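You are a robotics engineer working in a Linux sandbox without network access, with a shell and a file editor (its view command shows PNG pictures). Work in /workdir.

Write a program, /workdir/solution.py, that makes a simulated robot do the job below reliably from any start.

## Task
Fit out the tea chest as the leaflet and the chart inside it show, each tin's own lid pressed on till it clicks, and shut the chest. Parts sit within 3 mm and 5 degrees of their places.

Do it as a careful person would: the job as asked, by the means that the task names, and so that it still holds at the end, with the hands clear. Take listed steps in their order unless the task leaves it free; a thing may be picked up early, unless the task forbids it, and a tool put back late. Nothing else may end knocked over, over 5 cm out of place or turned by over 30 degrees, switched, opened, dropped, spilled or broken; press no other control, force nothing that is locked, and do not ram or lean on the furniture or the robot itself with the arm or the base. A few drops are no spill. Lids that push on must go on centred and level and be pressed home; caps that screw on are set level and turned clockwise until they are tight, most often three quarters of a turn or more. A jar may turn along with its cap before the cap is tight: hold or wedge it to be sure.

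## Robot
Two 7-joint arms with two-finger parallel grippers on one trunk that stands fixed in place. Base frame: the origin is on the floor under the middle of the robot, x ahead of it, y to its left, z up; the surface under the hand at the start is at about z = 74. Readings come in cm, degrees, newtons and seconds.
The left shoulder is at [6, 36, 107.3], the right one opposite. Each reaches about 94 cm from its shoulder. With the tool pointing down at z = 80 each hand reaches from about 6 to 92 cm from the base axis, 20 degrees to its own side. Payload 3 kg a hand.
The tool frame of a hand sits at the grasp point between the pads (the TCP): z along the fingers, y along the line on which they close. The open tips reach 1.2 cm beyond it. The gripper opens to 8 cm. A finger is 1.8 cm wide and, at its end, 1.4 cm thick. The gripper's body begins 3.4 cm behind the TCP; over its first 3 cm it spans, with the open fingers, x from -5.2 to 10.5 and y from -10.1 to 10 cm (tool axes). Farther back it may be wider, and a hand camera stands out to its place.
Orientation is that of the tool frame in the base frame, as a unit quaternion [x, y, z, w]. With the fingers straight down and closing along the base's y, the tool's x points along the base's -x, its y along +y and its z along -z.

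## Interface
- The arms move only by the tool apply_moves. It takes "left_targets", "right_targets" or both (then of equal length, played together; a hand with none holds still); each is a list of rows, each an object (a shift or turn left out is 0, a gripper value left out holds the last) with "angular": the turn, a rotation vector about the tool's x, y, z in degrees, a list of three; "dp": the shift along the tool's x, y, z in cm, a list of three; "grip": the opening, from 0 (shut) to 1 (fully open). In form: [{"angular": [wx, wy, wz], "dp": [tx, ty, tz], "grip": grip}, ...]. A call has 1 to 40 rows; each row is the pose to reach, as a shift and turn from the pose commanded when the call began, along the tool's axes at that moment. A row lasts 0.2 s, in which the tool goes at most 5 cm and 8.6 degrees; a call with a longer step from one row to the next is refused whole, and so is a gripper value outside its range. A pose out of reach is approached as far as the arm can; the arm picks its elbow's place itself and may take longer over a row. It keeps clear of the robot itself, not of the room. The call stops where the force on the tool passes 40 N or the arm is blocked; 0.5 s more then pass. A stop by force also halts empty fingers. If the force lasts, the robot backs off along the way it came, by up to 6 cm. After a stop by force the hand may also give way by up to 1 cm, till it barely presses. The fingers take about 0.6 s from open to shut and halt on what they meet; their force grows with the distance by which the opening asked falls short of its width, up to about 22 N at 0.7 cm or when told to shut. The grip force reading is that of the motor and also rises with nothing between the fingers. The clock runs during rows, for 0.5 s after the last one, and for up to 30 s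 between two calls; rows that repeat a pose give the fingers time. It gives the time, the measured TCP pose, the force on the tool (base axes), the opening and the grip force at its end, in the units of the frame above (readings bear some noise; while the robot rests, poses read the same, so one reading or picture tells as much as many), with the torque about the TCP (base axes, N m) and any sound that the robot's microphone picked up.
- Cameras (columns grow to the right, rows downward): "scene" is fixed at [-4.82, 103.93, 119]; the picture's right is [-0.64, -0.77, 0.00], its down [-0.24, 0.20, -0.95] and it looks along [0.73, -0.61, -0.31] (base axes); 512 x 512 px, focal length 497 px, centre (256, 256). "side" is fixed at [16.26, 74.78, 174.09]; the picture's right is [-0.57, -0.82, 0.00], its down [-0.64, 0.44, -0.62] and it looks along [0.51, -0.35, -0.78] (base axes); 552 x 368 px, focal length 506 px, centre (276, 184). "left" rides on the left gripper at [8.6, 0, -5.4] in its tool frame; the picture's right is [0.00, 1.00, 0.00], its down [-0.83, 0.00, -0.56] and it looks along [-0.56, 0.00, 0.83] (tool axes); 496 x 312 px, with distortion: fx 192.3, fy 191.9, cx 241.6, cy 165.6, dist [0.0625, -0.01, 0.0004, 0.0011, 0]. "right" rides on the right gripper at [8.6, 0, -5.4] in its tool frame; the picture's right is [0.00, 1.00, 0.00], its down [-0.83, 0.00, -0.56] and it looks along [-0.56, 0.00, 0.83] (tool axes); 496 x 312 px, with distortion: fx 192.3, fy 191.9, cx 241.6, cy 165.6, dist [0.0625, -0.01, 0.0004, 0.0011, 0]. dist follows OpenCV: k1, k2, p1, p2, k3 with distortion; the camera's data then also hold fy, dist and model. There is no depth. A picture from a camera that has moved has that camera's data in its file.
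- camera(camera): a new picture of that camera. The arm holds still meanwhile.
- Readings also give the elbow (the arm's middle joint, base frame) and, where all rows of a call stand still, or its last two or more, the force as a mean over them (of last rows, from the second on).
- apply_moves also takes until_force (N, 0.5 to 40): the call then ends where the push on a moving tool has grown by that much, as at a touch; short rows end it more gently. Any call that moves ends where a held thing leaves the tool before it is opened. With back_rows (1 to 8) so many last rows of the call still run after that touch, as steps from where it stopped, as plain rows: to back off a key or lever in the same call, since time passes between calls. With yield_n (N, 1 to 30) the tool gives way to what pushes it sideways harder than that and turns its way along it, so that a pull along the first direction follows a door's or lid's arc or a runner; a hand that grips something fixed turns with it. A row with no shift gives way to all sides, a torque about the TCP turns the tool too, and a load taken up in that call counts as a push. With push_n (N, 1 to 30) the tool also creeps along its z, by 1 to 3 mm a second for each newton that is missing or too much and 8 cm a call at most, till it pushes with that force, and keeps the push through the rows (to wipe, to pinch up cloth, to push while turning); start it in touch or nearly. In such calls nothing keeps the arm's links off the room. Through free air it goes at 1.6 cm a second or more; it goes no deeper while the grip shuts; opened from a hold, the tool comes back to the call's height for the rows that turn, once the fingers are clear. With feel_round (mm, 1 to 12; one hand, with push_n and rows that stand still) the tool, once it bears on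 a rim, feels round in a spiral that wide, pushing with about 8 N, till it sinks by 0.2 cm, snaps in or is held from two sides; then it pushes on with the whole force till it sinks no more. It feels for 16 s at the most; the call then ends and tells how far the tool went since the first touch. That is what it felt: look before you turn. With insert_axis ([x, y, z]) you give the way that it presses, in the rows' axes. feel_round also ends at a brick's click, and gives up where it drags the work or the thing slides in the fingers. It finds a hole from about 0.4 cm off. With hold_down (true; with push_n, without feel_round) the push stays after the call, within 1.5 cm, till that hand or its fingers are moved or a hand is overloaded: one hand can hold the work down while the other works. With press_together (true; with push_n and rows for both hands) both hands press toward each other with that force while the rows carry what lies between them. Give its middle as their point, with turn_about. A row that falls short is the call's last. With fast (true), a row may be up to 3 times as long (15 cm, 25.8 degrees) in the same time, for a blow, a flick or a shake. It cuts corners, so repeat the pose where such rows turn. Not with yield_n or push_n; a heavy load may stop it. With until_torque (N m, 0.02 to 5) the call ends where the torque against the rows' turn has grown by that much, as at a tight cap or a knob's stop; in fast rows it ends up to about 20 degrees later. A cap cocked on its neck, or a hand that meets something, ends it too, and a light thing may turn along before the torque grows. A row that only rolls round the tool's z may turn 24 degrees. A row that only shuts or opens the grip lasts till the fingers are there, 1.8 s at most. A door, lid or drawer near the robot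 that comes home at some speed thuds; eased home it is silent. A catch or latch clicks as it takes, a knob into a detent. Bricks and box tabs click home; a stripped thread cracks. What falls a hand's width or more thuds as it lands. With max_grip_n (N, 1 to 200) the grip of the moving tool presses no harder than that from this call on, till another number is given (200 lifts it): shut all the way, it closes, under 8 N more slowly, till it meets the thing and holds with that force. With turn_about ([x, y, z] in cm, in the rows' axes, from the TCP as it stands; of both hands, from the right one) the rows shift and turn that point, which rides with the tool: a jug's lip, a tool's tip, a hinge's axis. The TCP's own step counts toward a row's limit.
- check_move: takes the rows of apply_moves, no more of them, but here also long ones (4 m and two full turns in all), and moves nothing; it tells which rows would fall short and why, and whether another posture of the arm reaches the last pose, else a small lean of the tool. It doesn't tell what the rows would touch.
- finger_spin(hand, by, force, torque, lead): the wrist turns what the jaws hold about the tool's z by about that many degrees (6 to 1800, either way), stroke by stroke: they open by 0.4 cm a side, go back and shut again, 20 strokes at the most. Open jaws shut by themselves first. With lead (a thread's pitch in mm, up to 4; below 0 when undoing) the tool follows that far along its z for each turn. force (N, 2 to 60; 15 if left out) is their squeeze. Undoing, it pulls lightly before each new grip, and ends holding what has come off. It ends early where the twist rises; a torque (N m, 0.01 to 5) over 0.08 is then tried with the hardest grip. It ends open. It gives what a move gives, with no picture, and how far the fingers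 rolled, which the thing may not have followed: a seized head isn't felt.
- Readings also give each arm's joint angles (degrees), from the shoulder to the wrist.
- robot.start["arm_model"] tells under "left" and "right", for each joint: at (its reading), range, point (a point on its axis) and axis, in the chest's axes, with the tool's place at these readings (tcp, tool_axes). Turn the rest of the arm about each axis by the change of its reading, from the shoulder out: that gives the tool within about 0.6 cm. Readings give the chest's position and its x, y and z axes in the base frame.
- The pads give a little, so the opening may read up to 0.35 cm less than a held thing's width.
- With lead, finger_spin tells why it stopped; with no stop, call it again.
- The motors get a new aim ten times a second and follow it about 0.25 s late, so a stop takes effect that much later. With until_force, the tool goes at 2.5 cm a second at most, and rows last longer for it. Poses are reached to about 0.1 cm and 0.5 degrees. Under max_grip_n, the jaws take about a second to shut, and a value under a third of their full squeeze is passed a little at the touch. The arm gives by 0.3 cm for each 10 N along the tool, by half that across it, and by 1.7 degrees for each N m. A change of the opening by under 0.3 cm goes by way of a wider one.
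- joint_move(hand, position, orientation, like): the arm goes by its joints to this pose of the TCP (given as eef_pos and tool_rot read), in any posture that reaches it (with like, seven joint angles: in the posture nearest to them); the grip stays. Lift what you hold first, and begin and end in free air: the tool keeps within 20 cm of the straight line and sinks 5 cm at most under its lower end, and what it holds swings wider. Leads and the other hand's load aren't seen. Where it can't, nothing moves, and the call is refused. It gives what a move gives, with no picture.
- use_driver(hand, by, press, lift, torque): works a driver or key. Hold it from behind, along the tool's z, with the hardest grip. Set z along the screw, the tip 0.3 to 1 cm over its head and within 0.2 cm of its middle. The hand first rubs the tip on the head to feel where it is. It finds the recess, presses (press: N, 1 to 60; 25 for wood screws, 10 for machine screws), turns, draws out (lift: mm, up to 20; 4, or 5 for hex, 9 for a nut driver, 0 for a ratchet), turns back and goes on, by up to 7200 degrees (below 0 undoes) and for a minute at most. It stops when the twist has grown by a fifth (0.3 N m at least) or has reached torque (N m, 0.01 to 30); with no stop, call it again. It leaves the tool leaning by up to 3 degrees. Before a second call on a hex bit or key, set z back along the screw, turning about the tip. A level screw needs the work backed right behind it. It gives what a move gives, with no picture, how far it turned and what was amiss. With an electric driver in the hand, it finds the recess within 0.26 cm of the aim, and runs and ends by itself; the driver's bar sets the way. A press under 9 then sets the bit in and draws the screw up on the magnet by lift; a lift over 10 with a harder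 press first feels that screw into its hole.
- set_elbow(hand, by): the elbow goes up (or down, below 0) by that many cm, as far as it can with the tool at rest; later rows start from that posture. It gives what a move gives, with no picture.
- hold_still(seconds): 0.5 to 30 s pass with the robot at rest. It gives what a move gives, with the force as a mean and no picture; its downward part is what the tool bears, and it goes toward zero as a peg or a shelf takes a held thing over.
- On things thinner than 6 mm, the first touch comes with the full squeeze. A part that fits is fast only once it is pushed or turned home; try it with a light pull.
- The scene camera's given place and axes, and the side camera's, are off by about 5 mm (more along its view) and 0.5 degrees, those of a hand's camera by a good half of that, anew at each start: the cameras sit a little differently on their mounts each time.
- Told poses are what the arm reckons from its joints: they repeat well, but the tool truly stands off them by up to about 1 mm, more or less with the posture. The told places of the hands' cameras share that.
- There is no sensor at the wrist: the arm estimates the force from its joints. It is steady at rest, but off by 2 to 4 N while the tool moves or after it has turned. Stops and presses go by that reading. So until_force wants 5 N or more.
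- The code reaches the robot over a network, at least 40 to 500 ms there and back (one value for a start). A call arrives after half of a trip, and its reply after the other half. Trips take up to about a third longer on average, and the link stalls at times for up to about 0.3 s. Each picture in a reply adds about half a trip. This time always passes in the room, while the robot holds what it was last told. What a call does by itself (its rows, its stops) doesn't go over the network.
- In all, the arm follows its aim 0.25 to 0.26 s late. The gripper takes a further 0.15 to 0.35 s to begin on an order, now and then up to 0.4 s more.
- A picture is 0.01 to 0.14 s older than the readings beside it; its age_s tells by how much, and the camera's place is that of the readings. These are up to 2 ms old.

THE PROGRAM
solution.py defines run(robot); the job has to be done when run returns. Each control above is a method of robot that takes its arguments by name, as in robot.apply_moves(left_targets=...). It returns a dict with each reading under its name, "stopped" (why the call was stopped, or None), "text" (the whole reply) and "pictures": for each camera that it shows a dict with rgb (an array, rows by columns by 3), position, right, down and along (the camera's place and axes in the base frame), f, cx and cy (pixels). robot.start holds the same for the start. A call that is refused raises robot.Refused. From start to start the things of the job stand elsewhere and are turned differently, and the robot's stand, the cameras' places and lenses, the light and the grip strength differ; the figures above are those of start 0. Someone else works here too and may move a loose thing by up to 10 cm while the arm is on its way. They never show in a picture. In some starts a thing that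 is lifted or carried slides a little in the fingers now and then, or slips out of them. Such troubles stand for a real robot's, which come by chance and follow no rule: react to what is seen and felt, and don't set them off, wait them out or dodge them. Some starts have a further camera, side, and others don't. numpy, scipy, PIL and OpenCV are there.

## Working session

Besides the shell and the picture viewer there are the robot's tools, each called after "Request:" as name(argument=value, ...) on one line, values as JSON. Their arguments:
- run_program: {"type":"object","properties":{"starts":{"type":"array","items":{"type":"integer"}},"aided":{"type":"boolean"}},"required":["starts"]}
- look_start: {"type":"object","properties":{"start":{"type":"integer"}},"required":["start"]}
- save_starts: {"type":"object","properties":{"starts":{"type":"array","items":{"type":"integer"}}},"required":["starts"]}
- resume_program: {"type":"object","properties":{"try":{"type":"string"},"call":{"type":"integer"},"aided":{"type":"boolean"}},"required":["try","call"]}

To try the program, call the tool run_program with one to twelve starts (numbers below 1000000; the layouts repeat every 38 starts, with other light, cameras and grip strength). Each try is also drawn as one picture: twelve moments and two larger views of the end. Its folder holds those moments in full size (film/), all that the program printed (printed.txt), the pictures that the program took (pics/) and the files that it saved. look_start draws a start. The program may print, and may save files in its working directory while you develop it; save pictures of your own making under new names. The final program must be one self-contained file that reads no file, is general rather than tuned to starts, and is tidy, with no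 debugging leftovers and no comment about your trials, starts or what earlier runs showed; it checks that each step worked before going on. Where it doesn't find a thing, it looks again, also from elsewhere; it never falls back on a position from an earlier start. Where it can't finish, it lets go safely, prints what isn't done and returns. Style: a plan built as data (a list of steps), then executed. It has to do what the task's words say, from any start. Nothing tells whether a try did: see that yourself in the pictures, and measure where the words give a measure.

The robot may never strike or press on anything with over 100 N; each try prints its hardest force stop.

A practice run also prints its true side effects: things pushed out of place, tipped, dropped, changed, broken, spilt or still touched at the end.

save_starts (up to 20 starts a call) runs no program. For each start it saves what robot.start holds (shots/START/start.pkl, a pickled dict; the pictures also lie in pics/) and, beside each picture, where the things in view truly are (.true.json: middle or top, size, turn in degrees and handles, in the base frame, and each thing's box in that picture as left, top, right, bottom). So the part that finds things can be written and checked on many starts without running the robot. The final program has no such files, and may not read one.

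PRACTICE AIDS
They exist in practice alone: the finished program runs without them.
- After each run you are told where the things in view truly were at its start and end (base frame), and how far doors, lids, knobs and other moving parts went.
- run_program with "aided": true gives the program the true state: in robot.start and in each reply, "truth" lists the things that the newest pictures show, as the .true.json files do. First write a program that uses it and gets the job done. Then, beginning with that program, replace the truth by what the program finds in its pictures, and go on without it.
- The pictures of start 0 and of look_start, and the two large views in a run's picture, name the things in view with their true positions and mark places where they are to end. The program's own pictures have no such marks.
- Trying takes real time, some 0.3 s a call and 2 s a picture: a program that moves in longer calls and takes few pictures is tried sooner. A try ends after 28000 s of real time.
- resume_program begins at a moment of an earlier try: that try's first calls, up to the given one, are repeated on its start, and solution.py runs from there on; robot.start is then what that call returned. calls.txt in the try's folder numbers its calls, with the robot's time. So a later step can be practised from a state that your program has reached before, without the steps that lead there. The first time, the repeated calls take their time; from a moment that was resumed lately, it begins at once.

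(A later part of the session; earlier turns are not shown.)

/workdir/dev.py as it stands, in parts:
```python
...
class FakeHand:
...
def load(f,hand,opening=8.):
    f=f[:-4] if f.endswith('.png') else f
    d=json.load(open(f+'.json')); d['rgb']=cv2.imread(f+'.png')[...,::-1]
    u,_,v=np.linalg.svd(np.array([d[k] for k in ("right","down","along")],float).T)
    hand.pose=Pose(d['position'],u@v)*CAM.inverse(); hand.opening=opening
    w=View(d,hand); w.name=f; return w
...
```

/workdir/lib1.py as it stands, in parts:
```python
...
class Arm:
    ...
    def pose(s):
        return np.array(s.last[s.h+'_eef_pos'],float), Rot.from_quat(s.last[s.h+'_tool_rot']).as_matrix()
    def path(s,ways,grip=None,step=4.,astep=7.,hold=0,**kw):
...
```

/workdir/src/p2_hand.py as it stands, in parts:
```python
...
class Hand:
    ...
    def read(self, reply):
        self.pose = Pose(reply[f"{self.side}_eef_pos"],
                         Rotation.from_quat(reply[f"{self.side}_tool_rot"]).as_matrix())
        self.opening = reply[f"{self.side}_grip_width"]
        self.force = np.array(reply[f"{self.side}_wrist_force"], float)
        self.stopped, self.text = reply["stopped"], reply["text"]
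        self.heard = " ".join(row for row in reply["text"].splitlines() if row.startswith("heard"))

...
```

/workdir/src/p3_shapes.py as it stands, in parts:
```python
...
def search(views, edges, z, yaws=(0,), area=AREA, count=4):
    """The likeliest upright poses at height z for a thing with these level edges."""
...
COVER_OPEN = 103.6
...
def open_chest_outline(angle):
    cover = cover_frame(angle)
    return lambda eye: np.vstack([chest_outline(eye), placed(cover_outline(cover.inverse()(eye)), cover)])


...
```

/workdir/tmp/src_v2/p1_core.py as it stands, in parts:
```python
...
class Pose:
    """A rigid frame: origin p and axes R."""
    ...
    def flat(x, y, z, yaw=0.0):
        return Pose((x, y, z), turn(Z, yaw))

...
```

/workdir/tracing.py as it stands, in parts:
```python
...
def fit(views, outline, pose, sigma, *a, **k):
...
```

```bash
cd /workdir; cat src/p3_shapes.py src/p4_things.py; cat mk.py tracing.py rs.py ed.py sf.py
```

```text
# ------------------------------------------------------- searching the table

AREA = np.array([[40.0, -35.0], [100.0, 85.0]])
DENSITY = 3     # grid points per cm


def edge_field(views, z, low, high):
    """The edges of a level plane on a grid: strength and twice the direction as complex numbers."""
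    xs, ys = (np.arange(a, b, 1 / DENSITY) for a, b in zip(low, high))
    grid = np.stack([*np.meshgrid(xs, ys, indexing="ij"), np.full((len(xs), len(ys)), z)], -1)
    total, weight = 0, 0.5
    for view in views:
        pixels = view.project(grid)
        plane = cv2.GaussianBlur(view.sample(view.smooth, pixels), (0, 0), 0.6)
        dx, dy = np.gradient(plane, axis=(0, 1))
        slope = dx + 1j * dy
        seen = cv2.erode(view.sample(view.free, pixels), np.ones((3, 3), np.uint8))
        near = seen * np.clip(unit(view.camera.p - grid)[..., 2], 0, 1) ** 2
        total = total + near * (slope ** 2).sum(2) / ((np.abs(slope) ** 2).sum(2) + 80)
        weight = weight + near
    return total / weight


def search(views, edges, z, yaws=(0,), area=AREA, count=4):
    """The likeliest upright poses at height z for a thing with these level edges."""
    edges = edges[np.abs(edges[:, 5]) < 0.1]
    pad = int(np.linalg.norm(edges[:, :2], axis=1).max()) + 1
    heights = edges[:, 2].round(2)
    fields = {h: edge_field(views, z + h, area[0] - pad, area[1] + pad) for h in set(heights)}
    rows, columns = ((area[1] - area[0]) * DENSITY).astype(int)
    scores = np.zeros((len(yaws), rows, columns), np.float32)
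    for score, yaw in zip(scores, yaws):
        for h, (x, y, _, tx, ty, *_) in zip(heights, placed(edges, Pose.flat(0, 0, 0, yaw))):
            i, j = round((x + pad) * DENSITY), round((y + pad) * DENSITY)
            score -= (fields[h][i:i + rows, j:j + columns] * complex(tx, -ty) ** 2).real
    best = scores.max(0)
    peaks = np.argwhere(best == cv2.dilate(best, np.ones((3 * DENSITY, 3 * DENSITY), np.uint8)))
    peaks = sorted(peaks, key=lambda ij: -best[tuple(ij)])[:count]
    return [Pose.flat(*(area[0] + ij / DENSITY), z, yaws[scores[:, ij[0], ij[1]].argmax()]) for ij in peaks]


# ---------------------------------------------------- the things and their shapes

# The chest's frame lies on the table under its middle, with x towards the hinge.
CHEST_HALF = (6.92, 13.07)
RIM, LINER, FLOOR = 5.4, 5.19, 1.0
LINER_HALF = (5.83, 12.09)
CELL = 6.2
HINGE = (7.05, 0, 5.45)
COVER_OPEN = 103.6
COVER_LOW, COVER_HIGH = (-13.85, -13.07, 0.05), (-0.16, 13.07, 3.22)
CHART_DEPTH = 2.75
CHART_DISCS = {(row, column): (-up, (1.5 - column) * 5.91, CHART_DEPTH)
               for row, up in enumerate((10.53, 4.92)) for column in range(4)}


def cover_frame(angle):
    return Pose(HINGE, turn(Y, angle))


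def chest_outline(eye):
    (x, y), (inner_x, inner_y), edges = CHEST_HALF, LINER_HALF, []
    for start, end, ((n1, facing1), (n2, facing2)) in box_edges((-x, -y, 0.23), (x, y, RIM), eye):
        if min(start[0], end[0]) > 0 and start[1] != end[1]:
            continue
        if (facing1 > 0) != (facing2 > 0):
            edges.append(line(start, end, n1 + n2, step=0.7))
        elif facing1 > 0 and n2[2] > 0:
            edges.append(line(start, end, -n1, step=0.7))
    for k in range(4):
        low = (k - 2) * CELL + 0.7
        edges.append(line((inner_x, low, LINER), (inner_x, low + CELL - 1.4, LINER), X, step=0.7))
    for side in (-1, 1):
        if eye[1] * side < inner_y - 2:
            for low in (-5.2, 0.7):
                edges.append(line((low, side * inner_y, LINER), (low + 4.5, side * inner_y, LINER), side * Y, step=0.7))
    return np.vstack(edges)


def cover_outline(eye):
    edges = []
    for start, end, ((n1, facing1), (n2, facing2)) in box_edges(COVER_LOW, COVER_HIGH, eye):
        if min(start[0], end[0]) > -1 or eye[2] > 0 and end[2] == COVER_LOW[2]:
            continue
        if (facing1 > 0) != (facing2 > 0):
            edges.append(line(start, end, n1 + n2, step=0.7))
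        elif facing1 > 0 and n2[2] > 0:
            edges.append(line(start, end, -n1, step=0.7))
    if eye[2] < -4:
        edges += [ring(centre, 1.48, 1, n=16) for centre in CHART_DISCS.values()]
        edges.append(line((-1.28, -11, CHART_DEPTH), (-1.28, 11, CHART_DEPTH), -X, step=0.7))
    return np.vstack(edges)


def open_chest_outline(angle):
    cover = cover_frame(angle)
    return lambda eye: np.vstack([chest_outline(eye), placed(cover_outline(cover.inverse()(eye)), cover)])


def rectangle(x, y, z):
    points = np.array([(-x, -y, z), (x, -y, z), (x, y, z), (-x, y, z)])
    return np.vstack([line(a, b, unit(a + b - 2 * z * Z), step=0.8) for a, b in zip(points, np.roll(points, 1, 0))])


def block(low, high, step):
    """Points all over the faces of a box."""
    axes = [np.linspace(a, b, int(np.ceil((b - a) / step)) + 1) for a, b in zip(low, high)]
    points = np.stack(np.meshgrid(*axes), -1).reshape(-1, 3)
    return points[np.any(np.isclose(points, low) | np.isclose(points, high), 1)]


@dataclass(frozen=True)
class Box:
    low: tuple
    high: tuple

    def gap(self, points):
        return np.max(np.maximum(self.low - points, points - self.high), -1)


@dataclass(frozen=True)
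class Round:
    """A turned thing; its frame lies in the middle of its foot."""
    height: float
    radius: float
    top: tuple          # radius and height of the top's edge
    rings: tuple        # the same for the edges that show on the near side
    walls: tuple        # radius, lower and upper end of its straight parts

    def gap(self, points):
        return np.maximum(np.hypot(points[..., 0], points[..., 1]) - self.radius,
                          np.abs(points[..., 2] - self.height / 2) - self.height / 2)

    def points(self, hidden=0.0):
        return np.vstack([ring(Z * z, self.radius, 1, n=16)[:, :3] for z in (hidden, self.height)])

    def template(self):
        return np.vstack([ring(Z * z, r, 1, n=24) for r, z in (self.top, *self.rings)])

    def outline(self, eye, hidden=0.0):
        """The edges above the height hidden."""
        edges, reach = [ring(Z * self.top[1], self.top[0], 1, False)], np.hypot(*eye[:2])
        for r, z in self.rings:
            samples = ring(Z * z, r, 1, False)
            edges.append(samples[samples[:, 6:8] @ eye[:2] > r + 0.15 * reach])
        for r, low, high in self.walls:
            if reach > 1.5 * r:
                for side in (-1, 1):
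                    out = turn(Z, side * np.degrees(np.arccos(r / reach))) @ unit(eye * (1, 1, 0))
                    edges.append(line(r * out + Z * low, r * out + Z * high, out, False, step=0.3))
        edges = np.vstack(edges)
        return edges[edges[:, 2] >= hidden]


@dataclass(frozen=True)
class Plate:
    """A divider; its frame lies in the middle of its lower edge, with y along it."""
    length: float
    slots: tuple        # where its upper edge is slotted
    offset: float       # how far from its middle it is gripped
    height: float = 4.0
    radius: float = 0.3

    def bounds(self, hidden=0.0):
        return (-self.radius, -self.length / 2, hidden), (self.radius, self.length / 2, self.height)

    def gap(self, points):
        return Box(*self.bounds()).gap(points)

    def points(self):
        return block(*self.bounds(), 2.0)

    def template(self):
        return rectangle(self.radius, self.length / 2, self.height)

    def top_edges(self):
        """What shows of it between the cells."""
        return np.vstack([line((x, y - 1.8, self.height), (x, y + 1.8, self.height), -x * X, step=0.6)
                          for x in (-self.radius, self.radius)
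                          for y in np.arange(CELL / 2 - self.length // CELL * CELL / 2, self.length / 2, CELL)])

    def outline(self, eye, hidden=0.0):
        """The edges above the height hidden."""
        edges = []
        for start, end, ((n1, facing1), (n2, facing2)) in box_edges(*self.bounds(hidden), eye):
            step = 0.3 if start[1] == end[1] else 0.5
            if (facing1 > 0) != (facing2 > 0) and not (hidden and end[2] == hidden):
                edges.append(line(start, end, n1 + n2, False, step))
            elif facing1 > 0.3 and n2[2] > 0 and facing2 > 0.3:
                edges.append(line(start, end, n2, True, step))
        for middle in self.slots:
            if abs(eye[0]) > 2 * abs(eye[1] - middle):
                for side in (-1, 1):
                    x, y = -self.radius * np.sign(eye[0] * side * (eye[1] - middle)), middle + 0.35 * side
                    edges.append(line((x, y, 2.4), (x, y, 3.7), Y, False, 0.3))
        return np.vstack(edges)


TIN = Round(6.2, 2.5, (2.19, 6.25), ((2.27, 4.94), (2.5, 0.11)), ((2.52, 0.4, 4.8),))
JAR = Round(6.4, 2.4, (2.27, 6.4), ((2.27, 5.32), (2.35, 0.22)), ((2.37, 0.6, 4.2),))
INFUSER = Round(6.6, 2.5, (2.37, 6.61), ((2.28, 4.88),), ((2.49, 5.5, 6.4), (2.25, 0.8, 4.0)))
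LID = Round(1.4, 2.65, (2.62, 1.35), ((2.59, 0.05),), ((2.6, 0.2, 1.2),))
LONG = Plate(24.9, (-CELL, 0, CELL), 1.7)
SHORT = Plate(12.5, (), 2.0)
CHEST_BOX = Box((-CHEST_HALF[0], -CHEST_HALF[1], 0), (*CHEST_HALF, RIM))
KNOB, KNOB_WIDTH = np.array([-15.15, 0, 1.7]), 1.5
COVER_BOXES = [Box((-14.2, -13.4, CHART_DEPTH), (0, 13.4, 3.8)), Box((-14.2, -13.4, 0), (-13.25, 13.4, 3.8)),
               Box((-14.2, 12.5, 0), (0, 13.4, 3.8)), Box((-14.2, -13.4, 0), (0, -12.5, 3.8)),
               Box(KNOB - (0.5, 0.7, 0.7), KNOB + (1.0, 0.7, 0.7))]

# The parts tray's frame lies on the table under its middle, with x towards the long divider.
TRAY_HALF = (15.5, 14.5)
TRAY_TOP = 0.9
RAIL_HEIGHT, RAILS_WIDTH = 1.0, 2.3
HOLDERS = {"long divider": (13.73, 0), "first short divider": (3.7, 0),
           "second short divider": (8.73, 7.5), "third short divider": (8.73, -7.5)}

HAND_BODY = np.vstack([block((-1.7, -10.1, -10), (1.7, 10.1, -3.4), 1.2),
                       block((-2.5, -8.0, -10), (2.5, 8.0, -3.4), 1.5),
                       block((-3.15, -5.0, -10), (3.15, 5.0, -3.4), 1.5),
                       block((-5.2, -1.3, -8), (-3.15, 1.3, -3.4), 1.5),
                       block((6.0, -2.2, -9), (10.3, 2.2, -4.0), 1.2),
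                       block((-4.5, -4.5, -22), (4.5, 4.5, -10), 2.3)])
FINGER = np.vstack([block((-0.9, 0, -0.6), (0.9, 1.4, 1.2), 0.6), block((-1.0, 0.9, -3.4), (1.0, 2.5, -1.2), 0.8)])


def hand_points(opening):
    finger = FINGER + Y * opening / 2
    return np.vstack([HAND_BODY, finger, finger * (1, -1, 1)])


def tray_outline(dividers, eye=None):
    edges = [rectangle(*TRAY_HALF, TRAY_TOP)]
    for name in dividers:
        frame = Pose((*HOLDERS[name], TRAY_TOP))
        plate = LONG if name.startswith("long") else SHORT
        edges.append(placed(plate.outline(frame.inverse()(eye), RAIL_HEIGHT + 0.2), frame))
    return np.vstack(edges)
# ------------------------------------------------------- telling things apart

TEAS = {"green": (55, 105, 50), "red": (140, 38, 29), "yellow": (160, 122, 32),
        "blue": (40, 70, 108), "white": (165, 155, 137), "purple": (103, 55, 110)}
TEA_LEAVES, HONEY, GOLD, STEEL, HOLLOW = (58, 46, 32), (130, 72, 17), (130, 93, 28), (75, 68, 58), (40, 37, 32)


@dataclass(eq=False)
class Thing:
    name: str
    shape: object
    side: tuple = None      # its colours
    top: tuple = None
    label: float = 0.0      # the angle from the middle of its label to either end
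    pose: Pose = None       # where it was seen last
    fitted: bool = False


def parts_list():
    things = [Thing(name, LONG if name.startswith("long") else SHORT) for name in HOLDERS]
    things += [Thing(f"{tea} tin", TIN, np.multiply(colour, 0.7), TEA_LEAVES, 60.3 if tea == "white" else 67.3)
               for tea, colour in TEAS.items()]
    things += [Thing("honey jar", JAR, HONEY, GOLD, 61.5), Thing("infuser", INFUSER, STEEL, HOLLOW)]
    things += [Thing(f"{tea} lid", LID, colour, colour) for tea, colour in TEAS.items()]
    return {thing.name: thing for thing in things}


def tint(rgb):
    hue, saturation, value = colorsys.rgb_to_hsv(*np.add(rgb, 0.5))
    return np.array([saturation * np.cos(2 * np.pi * hue), saturation * np.sin(2 * np.pi * hue), 0.12 * np.log(value)])


def unlike(colours, paint):
    """How far the colours seen are from a paint."""
    return np.linalg.norm(tint(np.median(colours, 0)) - tint(paint)) if len(colours) > 3 else 0.3


def mismatch(views, pose, thing):
    """How far the colours of a turned thing at this pose are from those of the given thing."""
    shape = thing.shape
    top = pose(np.vstack([ring(Z * shape.height, r, 1, n=12)[:, :3] for r in (0.7, 1.5)]))
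    wall = placed(np.vstack([ring(Z * z, shape.radius, 1) for z in ((0.7,) if shape is LID else (4.45, 4.7))]), pose)
    sides = [view.colours(wall[np.sum(unit(view.camera.p - wall[:, :3]) * wall[:, 6:9], 1) > 0.4, :3])
             for view in views]
    tops = np.vstack([view.colours(top) for view in views])
    if shape is LID:
        return unlike(tops, thing.top)
    return 0.6 * unlike(np.vstack(sides), thing.side) + 0.4 * unlike(tops, thing.top)


def label_yaw(view, thing):
    """The yaw of a thing whose label faces along its -x, or None where no end of the label shows."""
    pose, plain = thing.pose, thing.name == "white tin"
    way = view.camera.p - pose.p
    angles = np.degrees(np.arctan2(way[1], way[0])) + np.arange(-56, 56.1, 0.5)
    heights = np.arange(1.7, 3.4 if thing.shape is JAR else 3.9, 0.08)
    around = thing.shape.radius * np.stack([np.cos(np.radians(angles)), np.sin(np.radians(angles)), 0 * angles], 1)

    def band(heights):
        return np.log(view.sample(view.smooth, view.project(pose.p + around + heights[:, None, None] * Z)).min(2) + 8)

    paper = band(heights)
    before, here, after = paper[:, :-16], paper[:, 8:-8], paper[:, 16:]
    marks = np.minimum(before, after) - here if plain else np.abs(after - before) / 4
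    score = cv2.GaussianBlur(np.percentile(marks, 35, axis=0)[None], (0, 0), 1.5)[0]
    end = int(score.argmax())
    if score[end] < 0.025 or not 4 < end < len(score) - 5:
        return None
    rough = np.abs(np.diff(band(np.arange(1.0, 4.7, 0.15)), 2, axis=0)).mean(0)
    side = 1 if rough[max(end - 40, 0):end].mean() > rough[end + 16:end + 56].mean() else -1
    return wrap(angles[end + 8] - side * thing.label - 180)
# mk.py [final] [resume=TRY:STEP] [stop=STEP] [tail=FILE]
import glob,sys,pickle
o=dict(a.split('=') if '=' in a else (a,1) for a in sys.argv[1:])
s='\n\n'.join(open(f).read() for f in sorted(glob.glob('/workdir/src/p*.py')))
if 'final' not in o:
    r=None
    if 'resume' in o:
        t,i=o['resume'].split(':'); st=pickle.load(open(glob.glob(f'/workdir/runs/{t}/**/states.pkl',recursive=True)[0],'rb'))[int(i)]
        r=(int(i),pickle.dumps(st)); print('resume at call',st['call'])
    if 'tail' in o: s+='\n\n'+open(o['tail']).read()
    s+=f"\n\n_RESUME={r!r}\n_STOP={o.get('stop')}\n"+open('/workdir/tracing.py').read()
open('/workdir/solution.py','w').write(s); compile(s,'s','exec')
# ---- development tracing (not part of the final program)
import time as _time, traceback as _tb, pickle as _pickle, sys as _sys
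_log = open("log.txt", "w"); _n = [0]; _job = []
def _say(*a): print(*a, file=_log, flush=True)
def _r(v, n=2): return np.round(np.asarray(v, float), n).tolist()
def _who(): return "<".join([f.name for f in _tb.extract_stack()[::-1][2:] if f.name not in ("play", "move", "run", "go") and f.name[0] not in "_<"][:3])
_play, _look, _fit, _init, _run0 = Hand.play, Hand.look, fit, Job.__init__, run
_known = ("left_", "right_", "chest ", "time_s", "left joints", "right joints")
def _p(self, rows, **o):
    _n[0] += 1; ok = _play(self, rows, **o); j = _job[0]
    extra = [l for l in self.text.split("\n") if l and not l.startswith(_known) and not l.startswith("stopped in")]
    el = [l for l in self.text.split("\n") if l.startswith(self.side + "_elbow")]
    loc = _r(j.chest.inverse()(self.pose.p)) if j.chest is not None else ""
    _say(f"{_n[0]:3d} {self.side[0]} {_who()} n{len(rows)} {o or ''} p{_r(self.pose.p,1)} c{loc} h{self.pose.heading:.0f} F{_r(self.force,1)} w{self.opening}",
         el[0][11:] if self.side == "right" and el else "", (self.stopped or "").replace("the force on the tool changed by as much as was asked; the commanded pose now lies on the row's line, as far along as the tool got", "F"), extra or "")
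    return ok
def _l(self):
    _n[0] += 1; v = _look(self); v.number = _n[0]; _say(f"{_n[0]:3d} {self.side[0]} look {_who()}"); return v
_fits = []
def fit(views, outline, pose, sigma, *a, **k):
    f = _fit(views, outline, pose, sigma, *a, **k); w = _who()
    if "recognise" not in w and "find_cover" not in w and not ("check_load" in w and len(a[0]) == 3):
        d = pose.inverse() * f.pose
        _say(f"      fit#{len(_fits)} {w} {[v.number for v in views]} d{_r(d.p)} r{_r(d.spin(),1)} -> {_r(f.pose.p)} {f.pose.yaw:.1f} s{f.support:.2f} n{f.count}",
             f"mount {_r(views[0].hand.mount.p)} {_r(views[0].hand.mount.spin())}" if k.get("calibrate") else "")
        _fits.append([(v.number, v.hand.side, v.opening, _r([*v.hand.mount.p, *v.hand.mount.spin()], 4),
                       placed(outline(f.pose.inverse()(v.camera.p)), f.pose).astype("float32")) for v in views])
    return f
def _i(self, robot): _init(self, robot); _job.append(self)
Hand.play, Hand.look, Job.__init__ = _p, _l, _i
def _state(j):
    P = lambda p: None if p is None else (p.p, p.R)
    return dict(chest=P(j.chest), tray=P(j.tray), tray_home=P(j.tray_home), angle=j.angle, lm=P(j.left.mount), rm=P(j.right.mount),
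                chart={k: v.name for k, v in j.chart.items()}, things={k: (P(t.pose), t.fitted) for k, t in j.things.items()}, call=_n[0])
def _restore(j, s):
    P = lambda p: None if p is None else Pose(p[0], np.array(p[1]))
    j.chest, j.tray, j.tray_home, j.angle, j.left.mount, j.right.mount = P(s["chest"]), P(s["tray"]), P(s["tray_home"]), s["angle"], P(s["lm"]), P(s["rm"])
    j.chart = {k: j.things[v] for k, v in s["chart"].items()}; _n[0] = s["call"]
    for k, (p, f) in s["things"].items(): j.things[k].pose, j.things[k].fitted = P(p), f
_states = {}
def _wrap(i, task, step):
    def _w(job, *a):
        if _RESUME and i < _RESUME[0]: return
        if _RESUME and i == _RESUME[0] and not _states: _restore(job, _pickle.loads(_RESUME[1]))
        if _STOP is not None and i >= _STOP: return
        _states.setdefault(i, _state(job)); _pickle.dump(_states, open("states.pkl", "wb"))
        _say(f"=== step {i} after call {_n[0]}: {task}"); t = _time.process_time()
        try: return step(job, *a)
        except Setback as e: _say("!!! setback", e); raise
        finally:
            _say(f"    cpu {_time.process_time()-t:.1f}"); _pickle.dump(_fits, open("fits.pkl", "wb"))
            if i == 0: _say({k: v.name for k, v in job.chart.items()}, {k: None if t.pose is None else _r(t.pose.p, 1) for k, t in job.things.items()})
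            if _sys.exc_info()[0] is None: _states[i + 1] = _state(job); _pickle.dump(_states, open("states.pkl", "wb"))
    return _w
PLAN = [(t, _wrap(i, t, s), a) for i, (t, s, a) in enumerate(PLAN)]

def _probe(j, thing):
    v = j.left.look(); hid = 0 if thing.shape is LID else ENTRY
    f = _fit([v], lambda eye: thing.shape.outline(eye, hid), thing.pose, (0.3, 0.3, 0, 0, 0, 0), (7, 5, 3, 2, 1.5))
    _say("   probe", thing.name, _r(j.chest.inverse()(f.pose.p)), _r(j.left.pose.R.T @ (f.pose.p - thing.pose.p)), f.support)
# rs.py RUN... : digest of a traced run
import sys,re,glob
for pat in sys.argv[1:]:
  for d in sorted(glob.glob(f'runs/{pat}*')):
    L=open(d+'/log.txt').read().split('\n'); print('#####',d); step=''; offs=[]; sup={}
    for l in L:
        if l.startswith('==='): step=l.split()[2]
        m=re.search(r' F\[([^\]]*)\]',l); F=max(abs(float(x)) for x in m.group(1).split(',')) if m else 0
        l2=re.sub(r"'stops so far[^']*'",'',l)
        if '!!!' in l or 'out of reach' in l or ('heard' in l and 'snap' not in l) or F>9 or 'left the tool' in l or 'passed its limit' in l or l.startswith('   cover') or l.startswith('   note'):
            print(' ',step,re.sub(r' +',' ',l2)[:230])
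        if l.startswith('   off'): offs.append(l.split()[1][:3]+l.split()[2][0]+':'+''.join(l[l.index('['):].split()).replace('0.','.'))
        if l.startswith('   in hand'):
            v=[float(x) for x in re.findall(r'-?\d+\.?\d*',l)]
            if max(map(abs,v[:3]))>0.25 or max(map(abs,v[3:6]))>2 or v[6]<0.55: print(' ',step,l)
        m=re.search(r'fit#\d+ (\w+).* s(\d\.\d+) n',l)
        if m and m.group(1) not in('find_tray','find_chest'): sup[m.group(1)]=min(sup.get(m.group(1),(9,)),(float(m.group(2)),step))
    print('  off',' '.join(offs)); print('  least support',' '.join(f'{k}={v[0]}@{v[1]}' for k,v in sup.items()))
def sub(p,a,b,end=None):
    p=p if '/' in p or p.endswith('.py') else __import__('glob').glob(f'/workdir/src/{p}_*.py')[0]
    s=open(p).read()
    if end is None:
        assert s.count(a)==1,(p,a,s.count(a)); s=s.replace(a,b)
    else:
        i=s.index(a); j=s.index(end,i) if end else len(s); s=s[:i]+b+s[j:]
    open(p,'w').write(s)
# sf.py run scale cols item... ; item = fN (a fit) or N (a picture)
from dev import *
import pickle
run='runs/'+sys.argv[1]; s=float(sys.argv[2]); cols=int(sys.argv[3]); F=pickle.load(open(run+'/fits.pkl','rb')); ims=[]
fs=sorted(f for f in glob.glob(run+'/pics/*.png') if not os.path.basename(f).startswith('000'))
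nums=[int(l.split()[0]) for l in open(run+'/log.txt') if l.split()[2:3]==['look']]
name=dict(zip(nums,fs[-len(nums):]))
for a in sys.argv[4:]:
    if a[0]=='f':
        k,*sel=a[1:].split(':')
        for i,(n,side,op,m,E) in enumerate(F[int(k)]):
            if sel and str(i) not in sel: continue
            v=load(name[n],FakeHand(m),op); v.name=f'{a} {n}'; ims.append(draw(v,E.astype(float),s,1.5))
    else:
        v=load(name[int(a)],FakeHand()); v.name=a; ims.append(draw(v,None,s))
sheet(ims,cols)
```

```bash
cd /workdir; cat runs/019_start23/log.txt | cut -c1-220 | head -120; ls runs/019_start23 runs | head -80
```

```text
=== step 0 after call 0: find the chest and the parts, and read the chart
  1 r find_chest<look_round n4  p[40.0, -18.0, 105.0] c h-0 F[0.8, 0.4, 0.3] w8.0 : [-0.58, -39.19, 139.11]  
  2 l find_chest<look_round n5  p[62.0, 58.0, 103.0] c h0 F[1.2, -0.8, -0.6] w8.0   
  3 l look find_chest<look_round
  4 l find_chest<look_round n5  p[62.0, 40.0, 102.9] c h0 F[0.9, 0.5, -1.1] w8.0   
  5 l look find_chest<look_round
  6 l find_chest<look_round n5  p[62.0, 22.0, 103.0] c h-0 F[0.1, 0.7, -1.2] w8.0   
  7 l look find_chest<look_round
  8 l find_chest<look_round n5  p[62.0, 4.0, 103.1] c h0 F[0.1, 0.7, -0.8] w8.0   
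  9 l look find_chest<look_round
      fit#0 search_chest<find_chest<look_round [3, 5, 7, 9] d[0.11, 0.04, -0.14] r[0.0, 0.0, 0.5] -> [72.78, 28.34, 73.86] -17.5 s0.86 n997 
      fit#1 search_chest<find_chest<look_round [3, 5, 7, 9] d[-0.22, 0.19, -0.1] r[0.0, 0.0, -1.6] -> [68.83, 29.57, 73.9] -16.6 s0.30 n370 
      fit#2 search_chest<find_chest<look_round [3, 5, 7, 9] d[-0.25, 0.12, -0.14] r[0.0, 0.0, -0.5] -> [68.12, 26.52, 73.86] -15.5 s0.21 n264 
      fit#3 search_chest<find_chest<look_round [3, 5, 7, 9] d[0.27, 0.16, -0.16] r[0.0, 0.0, -0.1] -> [76.64, 27.07, 73.84] -18.1 s0.28 n291 
      fit#4 find_chest<look_round [3, 5, 7, 9] d[0.04, 0.1, 0.0] r[0.0, 0.0, -0.1] -> [72.85, 28.42, 73.87] -17.6 s0.87 n997 mount [0.01, -0.02, 0.04] [-0.14, 0.1, 0.05]
 10 l travel<look_from<sweep n7  p[66.0, 26.4, 93.9] c[-5.91, -3.95, 20.0] h27 F[0.2, 0.5, 1.2] w8.0   
 11 l look look_from<sweep<calibrate
 12 l travel<look_from<sweep n6  p[65.2, 30.8, 92.9] c[-7.98, -0.03, 19.03] h-18 F[1.1, -0.9, -2.4] w8.0   
 13 l look look_from<sweep<calibrate
 14 l travel<look_from<sweep n5  p[65.2, 30.9, 84.8] c[-7.98, 0.04, 10.95] h-17 F[-1.0, 0.2, -0.5] w8.0   
 15 l look look_from<sweep<calibrate
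 16 l travel<look_from<sweep n7  p[69.6, 34.7, 89.9] c[-5.02, 5.01, 16.02] h-63 F[0.4, -0.6, -2.8] w8.0   
 17 l look look_from<sweep<calibrate
 18 l travel<look_from<sweep n6  p[69.0, 32.8, 87.9] c[-5.03, 3.0, 14.04] h-107 F[3.5, 0.0, -2.8] w8.0   
 19 l look look_from<sweep<calibrate
      fit#5 calibrate<look_round [3, 5, 7, 9, 11, 13, 15, 17, 19] d[-0.18, -0.16, -0.22] r[0.0, 0.0, 0.0] -> [72.63, 28.32, 73.65] -17.6 s0.65 n1500 mount [-0.07, -0.36, 0.15] [-0.21, 0.08, 0.05]
   note tight [3.5] -2.6
!!! setback something is in the left hand's way
    cpu 3.2
{} {'long divider': None, 'first short divider': None, 'second short divider': None, 'third short divider': None, 'green tin': None, 'red tin': None, 'yellow tin': None, 'blue tin': None, 'white tin': None, 'purple tin':
 20 l get_clear<recover n5  p[69.0, 32.8, 91.9] c[-4.85, 3.16, 18.22] h-107 F[2.5, -0.8, -4.2] w8.0   
 21 l travel<look_from<sweep n14  p[61.9, 57.9, 103.1] c[-19.14, 24.97, 29.43] h0 F[-0.1, -1.6, -0.7] w8.0   
 22 l look look_from<sweep<survey
 23 l travel<look_from<sweep n5  p[61.9, 40.1, 102.9] c[-13.76, 7.96, 29.25] h0 F[0.3, 0.3, 0.1] w8.0   
 24 l look look_from<sweep<survey
 25 l travel<look_from<sweep n5  p[61.9, 21.9, 103.0] c[-8.28, -9.34, 29.4] h-0 F[0.1, 0.6, 0.7] w8.0   
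 26 l look look_from<sweep<survey
 27 l travel<look_from<sweep n5  p[61.9, 4.1, 103.1] c[-2.88, -26.35, 29.42] h-0 F[-0.1, 0.1, -1.2] w8.0   
 28 l look look_from<sweep<survey
      fit#6 survey<recover [22, 24, 26, 28] d[-0.01, -0.14, 0.0] r[0.0, 0.0, 1.2] -> [72.58, 28.2, 73.65] -16.4 s0.20 n246 
      fit#7 search_chest<survey<recover [22, 24, 26, 28] d[-0.19, -0.04, 0.0] r[0.0, 0.0, 0.1] -> [66.81, 26.35, 73.65] -14.9 s0.85 n1106 
      fit#8 search_chest<survey<recover [22, 24, 26, 28] d[0.12, 0.09, 0.0] r[0.0, 0.0, -0.5] -> [64.14, 27.05, 73.65] -15.5 s0.31 n417 
      fit#9 search_chest<survey<recover [22, 24, 26, 28] d[-0.28, 0.07, 0.0] r[0.0, 0.0, 0.1] -> [70.08, 25.48, 73.65] -14.9 s0.28 n360 
      fit#10 search_chest<survey<recover [22, 24, 26, 28] d[0.04, -0.11, 0.0] r[0.0, 0.0, 0.3] -> [79.01, 23.22, 73.65] -14.7 s0.30 n307 
 29 l travel<look_from<sweep n4  p[56.0, -2.0, 94.0] c[-3.13, -30.16, 20.39] h-0 F[0.3, 0.6, 0.7] w8.0   
 30 l look look_from<sweep<survey
 31 l travel<look_from<sweep n7  p[55.9, 26.0, 94.0] c[-10.44, -3.1, 20.36] h0 F[0.4, -0.6, -0.8] w8.0   
 32 l look look_from<sweep<survey
 33 l travel<look_from<sweep n6  p[56.0, 50.0, 94.0] c[-16.55, 20.04, 20.35] h-0 F[-0.1, -0.8, 0.0] w8.0   
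 34 l look look_from<sweep<survey
 35 l travel<look_from<sweep n4  p[56.0, 63.9, 94.0] c[-20.1, 33.55, 20.39] h-0 F[-0.2, 0.4, -0.1] w8.0   
 36 l look look_from<sweep<survey
      fit#11 find_tray<survey<recover [22, 24, 26, 28, 30, 32, 34, 36] d[0.23, 0.11, 0.0] r[0.0, 0.0, 1.4] -> [73.57, -3.91, 73.65] -1.6 s0.69 n1415 
      fit#12 find_tray<survey<recover [22, 24, 26, 28, 30, 32, 34, 36] d[-0.15, 0.25, 0.0] r[0.0, 0.0, -1.6] -> [68.52, -3.75, 73.65] -1.6 s0.46 n967 
      fit#13 find_tray<survey<recover [22, 24, 26, 28, 30, 32, 34, 36] d[0.0, -0.24, 0.0] r[0.0, 0.0, -0.0] -> [74.67, 56.43, 73.65] -0.0 s0.32 n879 
      fit#14 find_tray<survey<recover [22, 24, 26, 28, 30, 32, 34, 36] d[0.1, 0.03, 0.0] r[0.0, 0.0, -0.0] -> [74.76, 59.03, 73.65] -0.0 s0.29 n763 
=== step 0 after call 36: find the chest and the parts, and read the chart
 37 r find_chest<look_round n1  p[40.0, -18.1, 105.0] c[-14.43, -49.82, 31.38] h-0 F[-0.5, 0.8, -0.7] w8.0 : [-0.5, -39.12, 139.09]  
 38 l find_chest<look_round n4  p[62.0, 58.1, 102.9] c[-12.83, 29.42, 29.26] h1 F[0.0, -0.5, 0.4] w8.0   
 39 l look find_chest<look_round
 40 l find_chest<look_round n5  p[61.9, 40.0, 102.9] c[-8.22, 11.89, 29.29] h-0 F[0.7, -0.7, -1.0] w8.0   
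 41 l look find_chest<look_round
 42 l find_chest<look_round n5  p[62.0, 22.2, 103.2] c[-3.53, -5.25, 29.52] h-0 F[-0.7, -0.2, -0.3] w8.0   
 43 l look find_chest<look_round
 44 l find_chest<look_round n5  p[62.0, 3.9, 102.8] c[1.12, -22.96, 29.2] h0 F[0.5, -0.7, -0.4] w8.0   
 45 l look find_chest<look_round
      fit#15 search_chest<find_chest<look_round [39, 41, 43, 45] d[-0.19, -0.04, 0.0] r[0.0, 0.0, 0.1] -> [66.81, 26.35, 73.65] -14.9 s0.85 n1106 
      fit#16 search_chest<find_chest<look_round [39, 41, 43, 45] d[0.11, 0.09, 0.0] r[0.0, 0.0, -0.4] -> [64.13, 27.06, 73.65] -15.4 s0.31 n418 
      fit#17 search_chest<find_chest<look_round [39, 41, 43, 45] d[-0.22, 0.06, 0.0] r[0.0, 0.0, -0.0] -> [70.14, 25.45, 73.65] -15.0 s0.29 n361 
      fit#18 search_chest<find_chest<look_round [39, 41, 43, 45] d[0.04, -0.14, 0.0] r[0.0, 0.0, 0.2] -> [79.01, 23.19, 73.65] -14.8 s0.28 n286 
      fit#19 find_chest<look_round [39, 41, 43, 45] d[0.07, 0.0, -0.0] r[0.0, 0.0, -0.0] -> [66.88, 26.33, 73.65] -14.9 s0.85 n1102 mount [-0.12, -0.24, 0.21] [-0.12, 0.12, 0.05]
 46 l travel<look_from<sweep n6  p[60.1, 23.9, 93.7] c[-5.9, -4.09, 20.05] h30 F[-1.1, 0.5, 0.7] w8.0   
 47 l look look_from<sweep<calibrate
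 48 l travel<look_from<sweep n6  p[59.2, 28.4, 92.6] c[-8.0, 0.03, 18.96] h-15 F[2.4, -1.3, -1.5] w8.0   
 49 l look look_from<sweep<calibrate
 50 l travel<look_from<sweep n5  p[59.2, 28.4, 84.7] c[-7.92, 0.03, 11.05] h-15 F[-0.2, -0.5, -0.4] w8.0   
 51 l look look_from<sweep<calibrate
 52 l travel<look_from<sweep n7  p[63.2, 32.4, 89.6] c[-5.15, 4.95, 16.0] h-60 F[1.5, -0.8, -2.8] w8.0   
 53 l look look_from<sweep<calibrate
 54 l travel<look_from<sweep n6  p[62.9, 30.5, 87.6] c[-4.91, 3.04, 13.97] h-105 F[3.0, -0.9, -3.1] w8.0   
 55 l look look_from<sweep<calibrate
      fit#20 calibrate<look_round [39, 41, 43, 45, 47, 49, 51, 53, 55] d[-0.04, -0.1, 0.21] r[0.0, 0.0, 0.0] -> [66.82, 26.25, 73.86] -14.9 s0.82 n2012 mount [-0.2, -0.23, 0.0] [-0.15, 0.11, 0.03]
   note tight [3.47] -2.6
!!! setback something is in the left hand's way
    cpu 3.1
{} {'long divider': [87.3, -4.3, 74.5], 'first short divider': [77.3, -4.0, 74.5], 'second short divider': [82.5, 3.4, 74.5], 'third short divider': [82.1, -11.6, 74.5], 'green tin': [73.1, 49.3, 74.5], 'red tin': [64.1,
 56 l get_clear<recover n5  p[62.9, 30.5, 91.7] c[-4.86, 3.08, 17.82] h-105 F[1.8, -0.5, -4.9] w8.0   
 57 l travel<look_from<sweep n14  p[62.1, 58.0, 103.0] c[-12.73, 29.45, 29.16] h-0 F[0.8, -1.1, 0.8] w8.0   
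 58 l look look_from<sweep<survey
 59 l travel<look_from<sweep n5  p[62.0, 40.0, 103.0] c[-8.22, 12.07, 29.17] h-0 F[0.5, 0.9, -1.1] w8.0   
 60 l look look_from<sweep<survey
 61 l travel<look_from<sweep n5  p[62.0, 22.1, 103.0] c[-3.61, -5.25, 29.15] h0 F[0.6, -0.3, -0.1] w8.0   
 62 l look look_from<sweep<survey
 63 l travel<look_from<sweep n5  p[62.1, 4.0, 103.0] c[1.11, -22.68, 29.14] h0 F[-0.2, -1.8, -1.1] w8.0   
 64 l look look_from<sweep<survey
      fit#21 survey<recover [58, 60, 62, 64] d[0.02, -0.0, 0.0] r[0.0, 0.0, -0.0] -> [66.84, 26.24, 73.86] -14.9 s0.85 n1107 
 65 l travel<look_from<sweep n4  p[56.0, -2.0, 93.9] c[-3.2, -30.03, 20.08] h-0 F[0.3, -0.3, 0.8] w8.0   
 66 l look look_from<sweep<survey
 67 l travel<look_from<sweep n7  p[55.9, 25.8, 94.0] c[-10.44, -3.2, 20.13] h-0 F[0.2, 0.7, 0.7] w8.0   
 68 l look look_from<sweep<survey
 69 l travel<look_from<sweep n7  p[55.9, 50.0, 94.0] c[-16.69, 20.19, 20.18] h0 F[-0.1, 0.0, 0.2] w8.0   
 70 l look look_from<sweep<survey
 71 l travel<look_from<sweep n4  p[56.0, 64.0, 94.0] c[-20.24, 33.66, 20.11] h0 F[-0.7, -0.1, -1.1] w8.0   
 72 l look look_from<sweep<survey
      fit#22 find_tray<survey<recover [58, 60, 62, 64, 66, 68, 70, 72] d[0.03, -0.1, 0.0] r[0.0, 0.0, -1.6] -> [73.59, -4.01, 73.86] -1.6 s0.68 n1357 
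      fit#23 find_tray<survey<recover [58, 60, 62, 64, 66, 68, 70, 72] d[-0.01, 0.06, 0.0] r[0.0, 0.0, -1.5] -> [68.55, -3.85, 73.86] -1.5 s0.44 n902 
      fit#24 find_tray<survey<recover [58, 60, 62, 64, 66, 68, 70, 72] d[0.13, 0.13, 0.0] r[0.0, 0.0, -1.4] -> [65.36, -3.78, 73.86] -1.4 s0.30 n630 
      fit#25 find_tray<survey<recover [58, 60, 62, 64, 66, 68, 70, 72] d[-0.27, -0.01, 0.0] r[0.0, 0.0, 0.9] -> [80.29, -4.24, 73.86] -2.1 s0.34 n671 
=== step 0 after call 72: find the chest and the parts, and read the chart
 73 r find_chest<look_round n1  p[40.0, -18.0, 105.0] c[-14.58, -49.63, 31.12] h-0 F[1.0, 0.5, -1.8] w8.0 : [-0.61, -39.1, 139.1]  
 74 l find_chest<look_round n4  p[62.0, 58.1, 103.0] c[-12.87, 29.54, 29.12] h-0 F[0.9, -0.4, -0.6] w8.0   
 75 l look find_chest<look_round
 76 l find_chest<look_round n5  p[62.1, 40.0, 102.9] c[-8.15, 12.07, 29.07] h-0 F[0.7, 0.9, -0.2] w8.0   
 77 l look find_chest<look_round
 78 l find_chest<look_round n5  p[62.0, 21.9, 103.1] c[-3.56, -5.42, 29.21] h0 F[0.7, 0.8, 1.0] w8.0   
 79 l look find_chest<look_round
 80 l find_chest<look_round n5  p[62.1, 4.1, 103.0] c[1.14, -22.61, 29.19] h0 F[0.5, 0.3, -0.1] w8.0   
 81 l look find_chest<look_round
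      fit#26 search_chest<find_chest<look_round [75, 77, 79, 81] d[-0.14, -0.15, 0.0] r[0.0, 0.0, 0.1] -> [66.83, 26.23, 73.86] -14.9 s0.85 n1107 
      fit#27 search_chest<find_chest<look_round [75, 77, 79, 81] d[0.16, -0.02, 0.0] r[0.0, 0.0, -0.2] -> [64.15, 26.94, 73.86] -15.2 s0.32 n425 
runs:
003_start0
004_start0
005_start0
006_start0
007_start0
007_start15
007_start3
007_start30
007_start35
008_start0
009_start0
010_start0
011_start0
012_start0
013_start0
014_start0
015_start0
016_start0
017_start0
018_start13
018_start28
018_start37
018_start8
019_start1
019_start10
019_start13
019_start19
019_start2
019_start23
019_start25
019_start32
019_start37
019_start4
019_start5
019_start7

runs/019_start23:
calls.txt
film
film.png
fits.pkl
log.txt
pics
printed.txt
solution.py
states.pkl
```

```bash
cd /workdir; python sf.py 019_start23 0.8 3 f5:3 f5:4 f5:5 f5:6 f5:7 f5:8; grep -h "calibrate<look" runs/019_start*/log.txt | grep fit# | awk '{print $(NF-8),$(NF-7)}' | tr '\n' ' '; cat runs/019_start23/printed.txt; cat runs/019_start23/calls.txt | head -30
```

```text
s0.80 n1798 s0.80 n1758 s0.80 n1773 s0.80 n1747 s0.81 n1822 s0.82 n1818 s0.82 n1823 s0.81 n1809 s0.83 n1943 s0.82 n1907 s0.82 n1896 s0.83 n1918 s0.84 n2046 s0.83 n2027 s0.84 n2052 s0.84 n2051 s0.86 n1987 s0.86 n1986 s0.86 n1994 s0.85 n1959 s0.65 n1500 s0.82 n2012 s0.82 n2001 s0.81 n2000 s0.84 n1890 s0.86 n1983 s0.85 n1964 s0.86 n1975 s0.80 n1923 s0.79 n1913 s0.78 n1894 s0.80 n1938 s0.86 n1954 s0.86 n1965 s0.85 n1928 s0.86 n1953 s0.82 n1947 s0.81 n1964 s0.82 n1971 s0.82 n1984 s0.83 n1922 s0.83 n1952 s0.84 n1953 s0.83 n1944 s0.80 n1926 s0.80 n1940 s0.80 n1945 s0.79 n1907 Trying to find the chest and the parts, and read the chart: something is in the left hand's way.
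Trying to find the chest and the parts, and read the chart: something is in the left hand's way.
Trying to find the chest and the parts, and read the chart: something is in the left hand's way.
Trying to find the chest and the parts, and read the chart: something is in the left hand's way.
Not done: find the chest and the parts, and read the chart; draw the tray of dividers within reach; fit the long divider; fit the second short divider; fit the third short divider; fit the first short divider; push the tray back; fill cell 1 of the back row; fill cell 2 of the back row; fill cell 3 of the back row; fill cell 4 of the back row; fill cell 1 of the front row; fill cell 2 of the front row; fill cell 3 of the front row; fill cell 4 of the front row; press the green lid on; press the red lid on; press the yellow lid on; press the blue lid on; press the white lid on; press the purple lid on; shut the chest
1 1.5 s apply_moves
2 3.2 s apply_moves
3 3.4 s camera
4 5.2 s apply_moves
5 5.5 s camera
6 7.3 s apply_moves
7 7.5 s camera
8 9.3 s apply_moves
9 9.6 s camera
10 14.4 s apply_moves
11 14.6 s camera
12 16.7 s apply_moves
13 16.9 s camera
14 18.9 s apply_moves
15 19.2 s camera
16 21.4 s apply_moves
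17 21.7 s camera
18 23.8 s apply_moves
19 24.0 s camera
20 26.1 s apply_moves
21 29.8 s apply_moves
22 30.0 s camera
23 31.9 s apply_moves
24 32.1 s camera
25 33.9 s apply_moves
26 34.2 s camera
27 36.0 s apply_moves
28 36.2 s camera
29 40.4 s apply_moves
30 40.6 s camera
```

View /workdir/tmp/a.png

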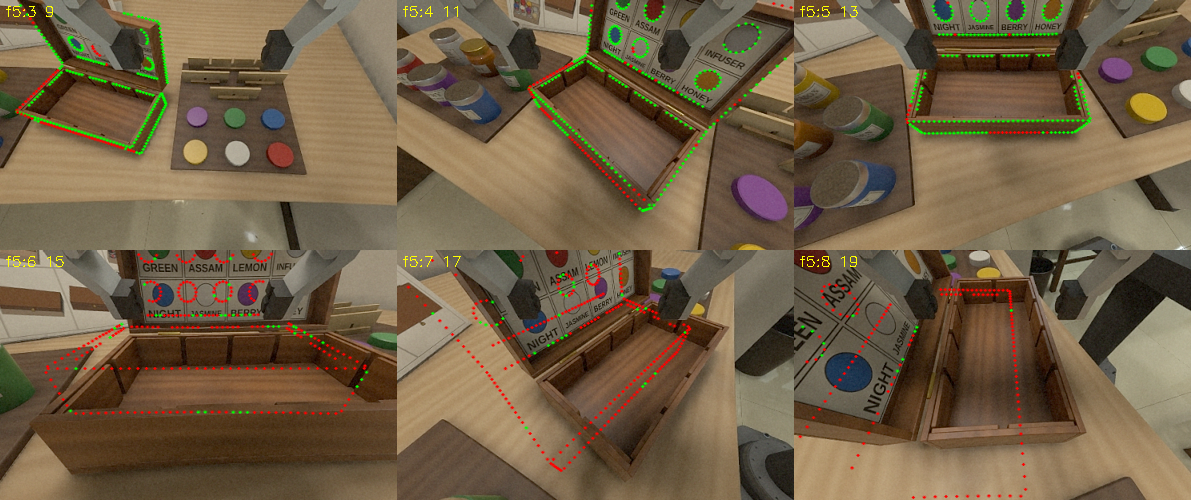

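```bash
cd /workdir; cat dev.py | head -60; cat > t13.py <<'EOF'
from dev import *
import pickle,re
for d in sorted(glob.glob('runs/019_start*')):
    F=pickle.load(open(d+'/fits.pkl','rb'))
    fs=sorted(f for f in glob.glob(d+'/pics/*.png') if not os.path.basename(f).startswith('000'))
    L=open(d+'/log.txt').read().split('\n')
    nums=[int(l.split()[0]) for l in L if l.split()[2:3]==['look']]
    name=dict(zip(nums,fs[-len(nums):]))
    l=[l for l in L if 'fit#4 ' in l][0]
    m=re.search(r'-> \[(.*?)\] (\S+)',l); ch=Pose.flat(*eval(m.group(1)),float(m.group(2)))
    h=FakeHand(F[4][0][3]); out=[]
    for n,side,op,mm,E in F[5][4:]:
        v=load(name[n],h,op)
        f=fit([v],open_chest_outline(COVER_OPEN),ch,(0.5,0.5,0.3,0,0,1.5),(8,5,3,2))
        out.append(f'{f.support:.2f}/{np.linalg.norm(f.pose.p-ch.p):.2f}')
    print(d,*out)
EOF
python t13.py
```

```text
import json, glob, cv2, numpy as np, os, sys
from scipy.spatial.transform import Rotation
def build(parts=None):
    fs=parts or sorted(glob.glob('/workdir/src/p*.py'))
    return '\n\n'.join(open(f).read() for f in fs)
exec(build())
CAM=Pose((8.6,0,-5.4),np.array([[0,1,0],[-.8277,0,-.5612],[-.5612,0,.8277]]).T)
u,_,v=np.linalg.svd(CAM.R); CAM.R=u@v
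class FakeHand:
    def __init__(s,m=None): s.mount=Pose().nudged(np.zeros(6) if m is None else np.array(m,float)); s.opening=8.
def load(f,hand,opening=8.):
    f=f[:-4] if f.endswith('.png') else f
    d=json.load(open(f+'.json')); d['rgb']=cv2.imread(f+'.png')[...,::-1]
    u,_,v=np.linalg.svd(np.array([d[k] for k in ("right","down","along")],float).T)
    hand.pose=Pose(d['position'],u@v)*CAM.inverse(); hand.opening=opening
    w=View(d,hand); w.name=f; return w
def draw(view,edges=None,s=3,span=None,image=None,pts=None,gamma=0.7,mask=False):
    im=cv2.resize(view.rgb[...,::-1],None,fx=s,fy=s,interpolation=cv2.INTER_CUBIC).clip(0,255)
    im=(255*(im/255.)**gamma).astype('uint8').copy()
    if mask: im[cv2.resize(view.free,None,fx=s,fy=s,interpolation=cv2.INTER_NEAREST)==0,2]=200
    def dot(p,c): cv2.circle(im,tuple(int(round(16*((a+.5)*s-.5))) for a in p),14,c,-1,cv2.LINE_AA,4)
    if edges is not None and len(edges):
        if span:
            e,found,ac,ok=match(view,edges,span,view.smooth if image is None else image)
            at=view.project(e[:,:3])
            for p,q,k in zip(at,found,ok): dot(p,(0,255,0) if k and np.linalg.norm(p-q)<1 else (0,0,255))
        else:
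            for p in view.project(edges[:,:3]): dot(p,(0,255,0))
    if pts is not None:
        for p in view.project(np.array(pts)).reshape(-1,2): dot(p,(255,255,0))
    im=cv2.rotate(im,cv2.ROTATE_180)
    cv2.putText(im,view.name.split('/')[-1],(5,16),0,0.5,(0,255,255),1)
    return im
def sheet(ims,cols,out='tmp/a.png'):
    ims=list(ims)
    H=max(i.shape[0] for i in ims); W=max(i.shape[1] for i in ims)
    ims=[cv2.copyMakeBorder(i,0,H-i.shape[0],0,W-i.shape[1],0) for i in ims]
    while len(ims)%cols: ims.append(np.zeros_like(ims[0]))
    cv2.imwrite(out,np.vstack([np.hstack(ims[i:i+cols]) for i in range(0,len(ims),cols)]))
def rect(view,o,u,v,ur,vr,ppc,step=1):
    import camlib
    a=np.arange(ur[0],ur[1],1/ppc); b=np.arange(vr[0],vr[1],1/ppc)
    P=np.array(o,float)+a[None,:,None]*np.array(u,float)+b[:,None,None]*np.array(v,float)
    m=view.project(P).astype('float32')
    return camlib.grid(cv2.remap(view.rgb[...,::-1].copy(),m,None,cv2.INTER_CUBIC).clip(0,255).astype('uint8'),ur,vr,ppc,step)
runs/019_start1 0.80/0.43 0.75/0.10 0.77/0.37 0.81/0.47 0.34/0.56
runs/019_start10 0.79/0.55 0.79/0.11 0.79/0.35 0.82/0.39 0.19/0.59
runs/019_start13 0.83/0.15 0.92/0.16 0.85/0.25 0.80/0.44 0.70/0.56
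runs/019_start19 0.84/0.15 0.89/0.09 0.76/0.25 0.81/0.33 0.48/0.49
runs/019_start2 0.82/0.07 0.84/0.03 0.86/0.11 0.85/0.09 0.76/0.13
runs/019_start23 0.79/0.10 0.89/0.10 0.15/0.19 0.15/0.30 0.09/0.15
runs/019_start25 0.82/0.29 0.86/0.13 0.82/0.39 0.85/0.14 0.72/0.26
runs/019_start32 0.79/0.10 0.84/0.05 0.82/0.09 0.80/0.07 0.66/0.07
runs/019_start37 0.81/0.21 0.89/0.06 0.81/0.30 0.82/0.43 0.50/0.34
runs/019_start4 0.81/0.28 0.89/0.12 0.81/0.28 0.76/0.24 0.60/0.33
runs/019_start5 0.79/0.06 0.88/0.04 0.76/0.05 0.74/0.09 0.70/0.12
runs/019_start7 0.79/0.15 0.84/0.09 0.80/0.12 0.79/0.09 0.70/0.12
```

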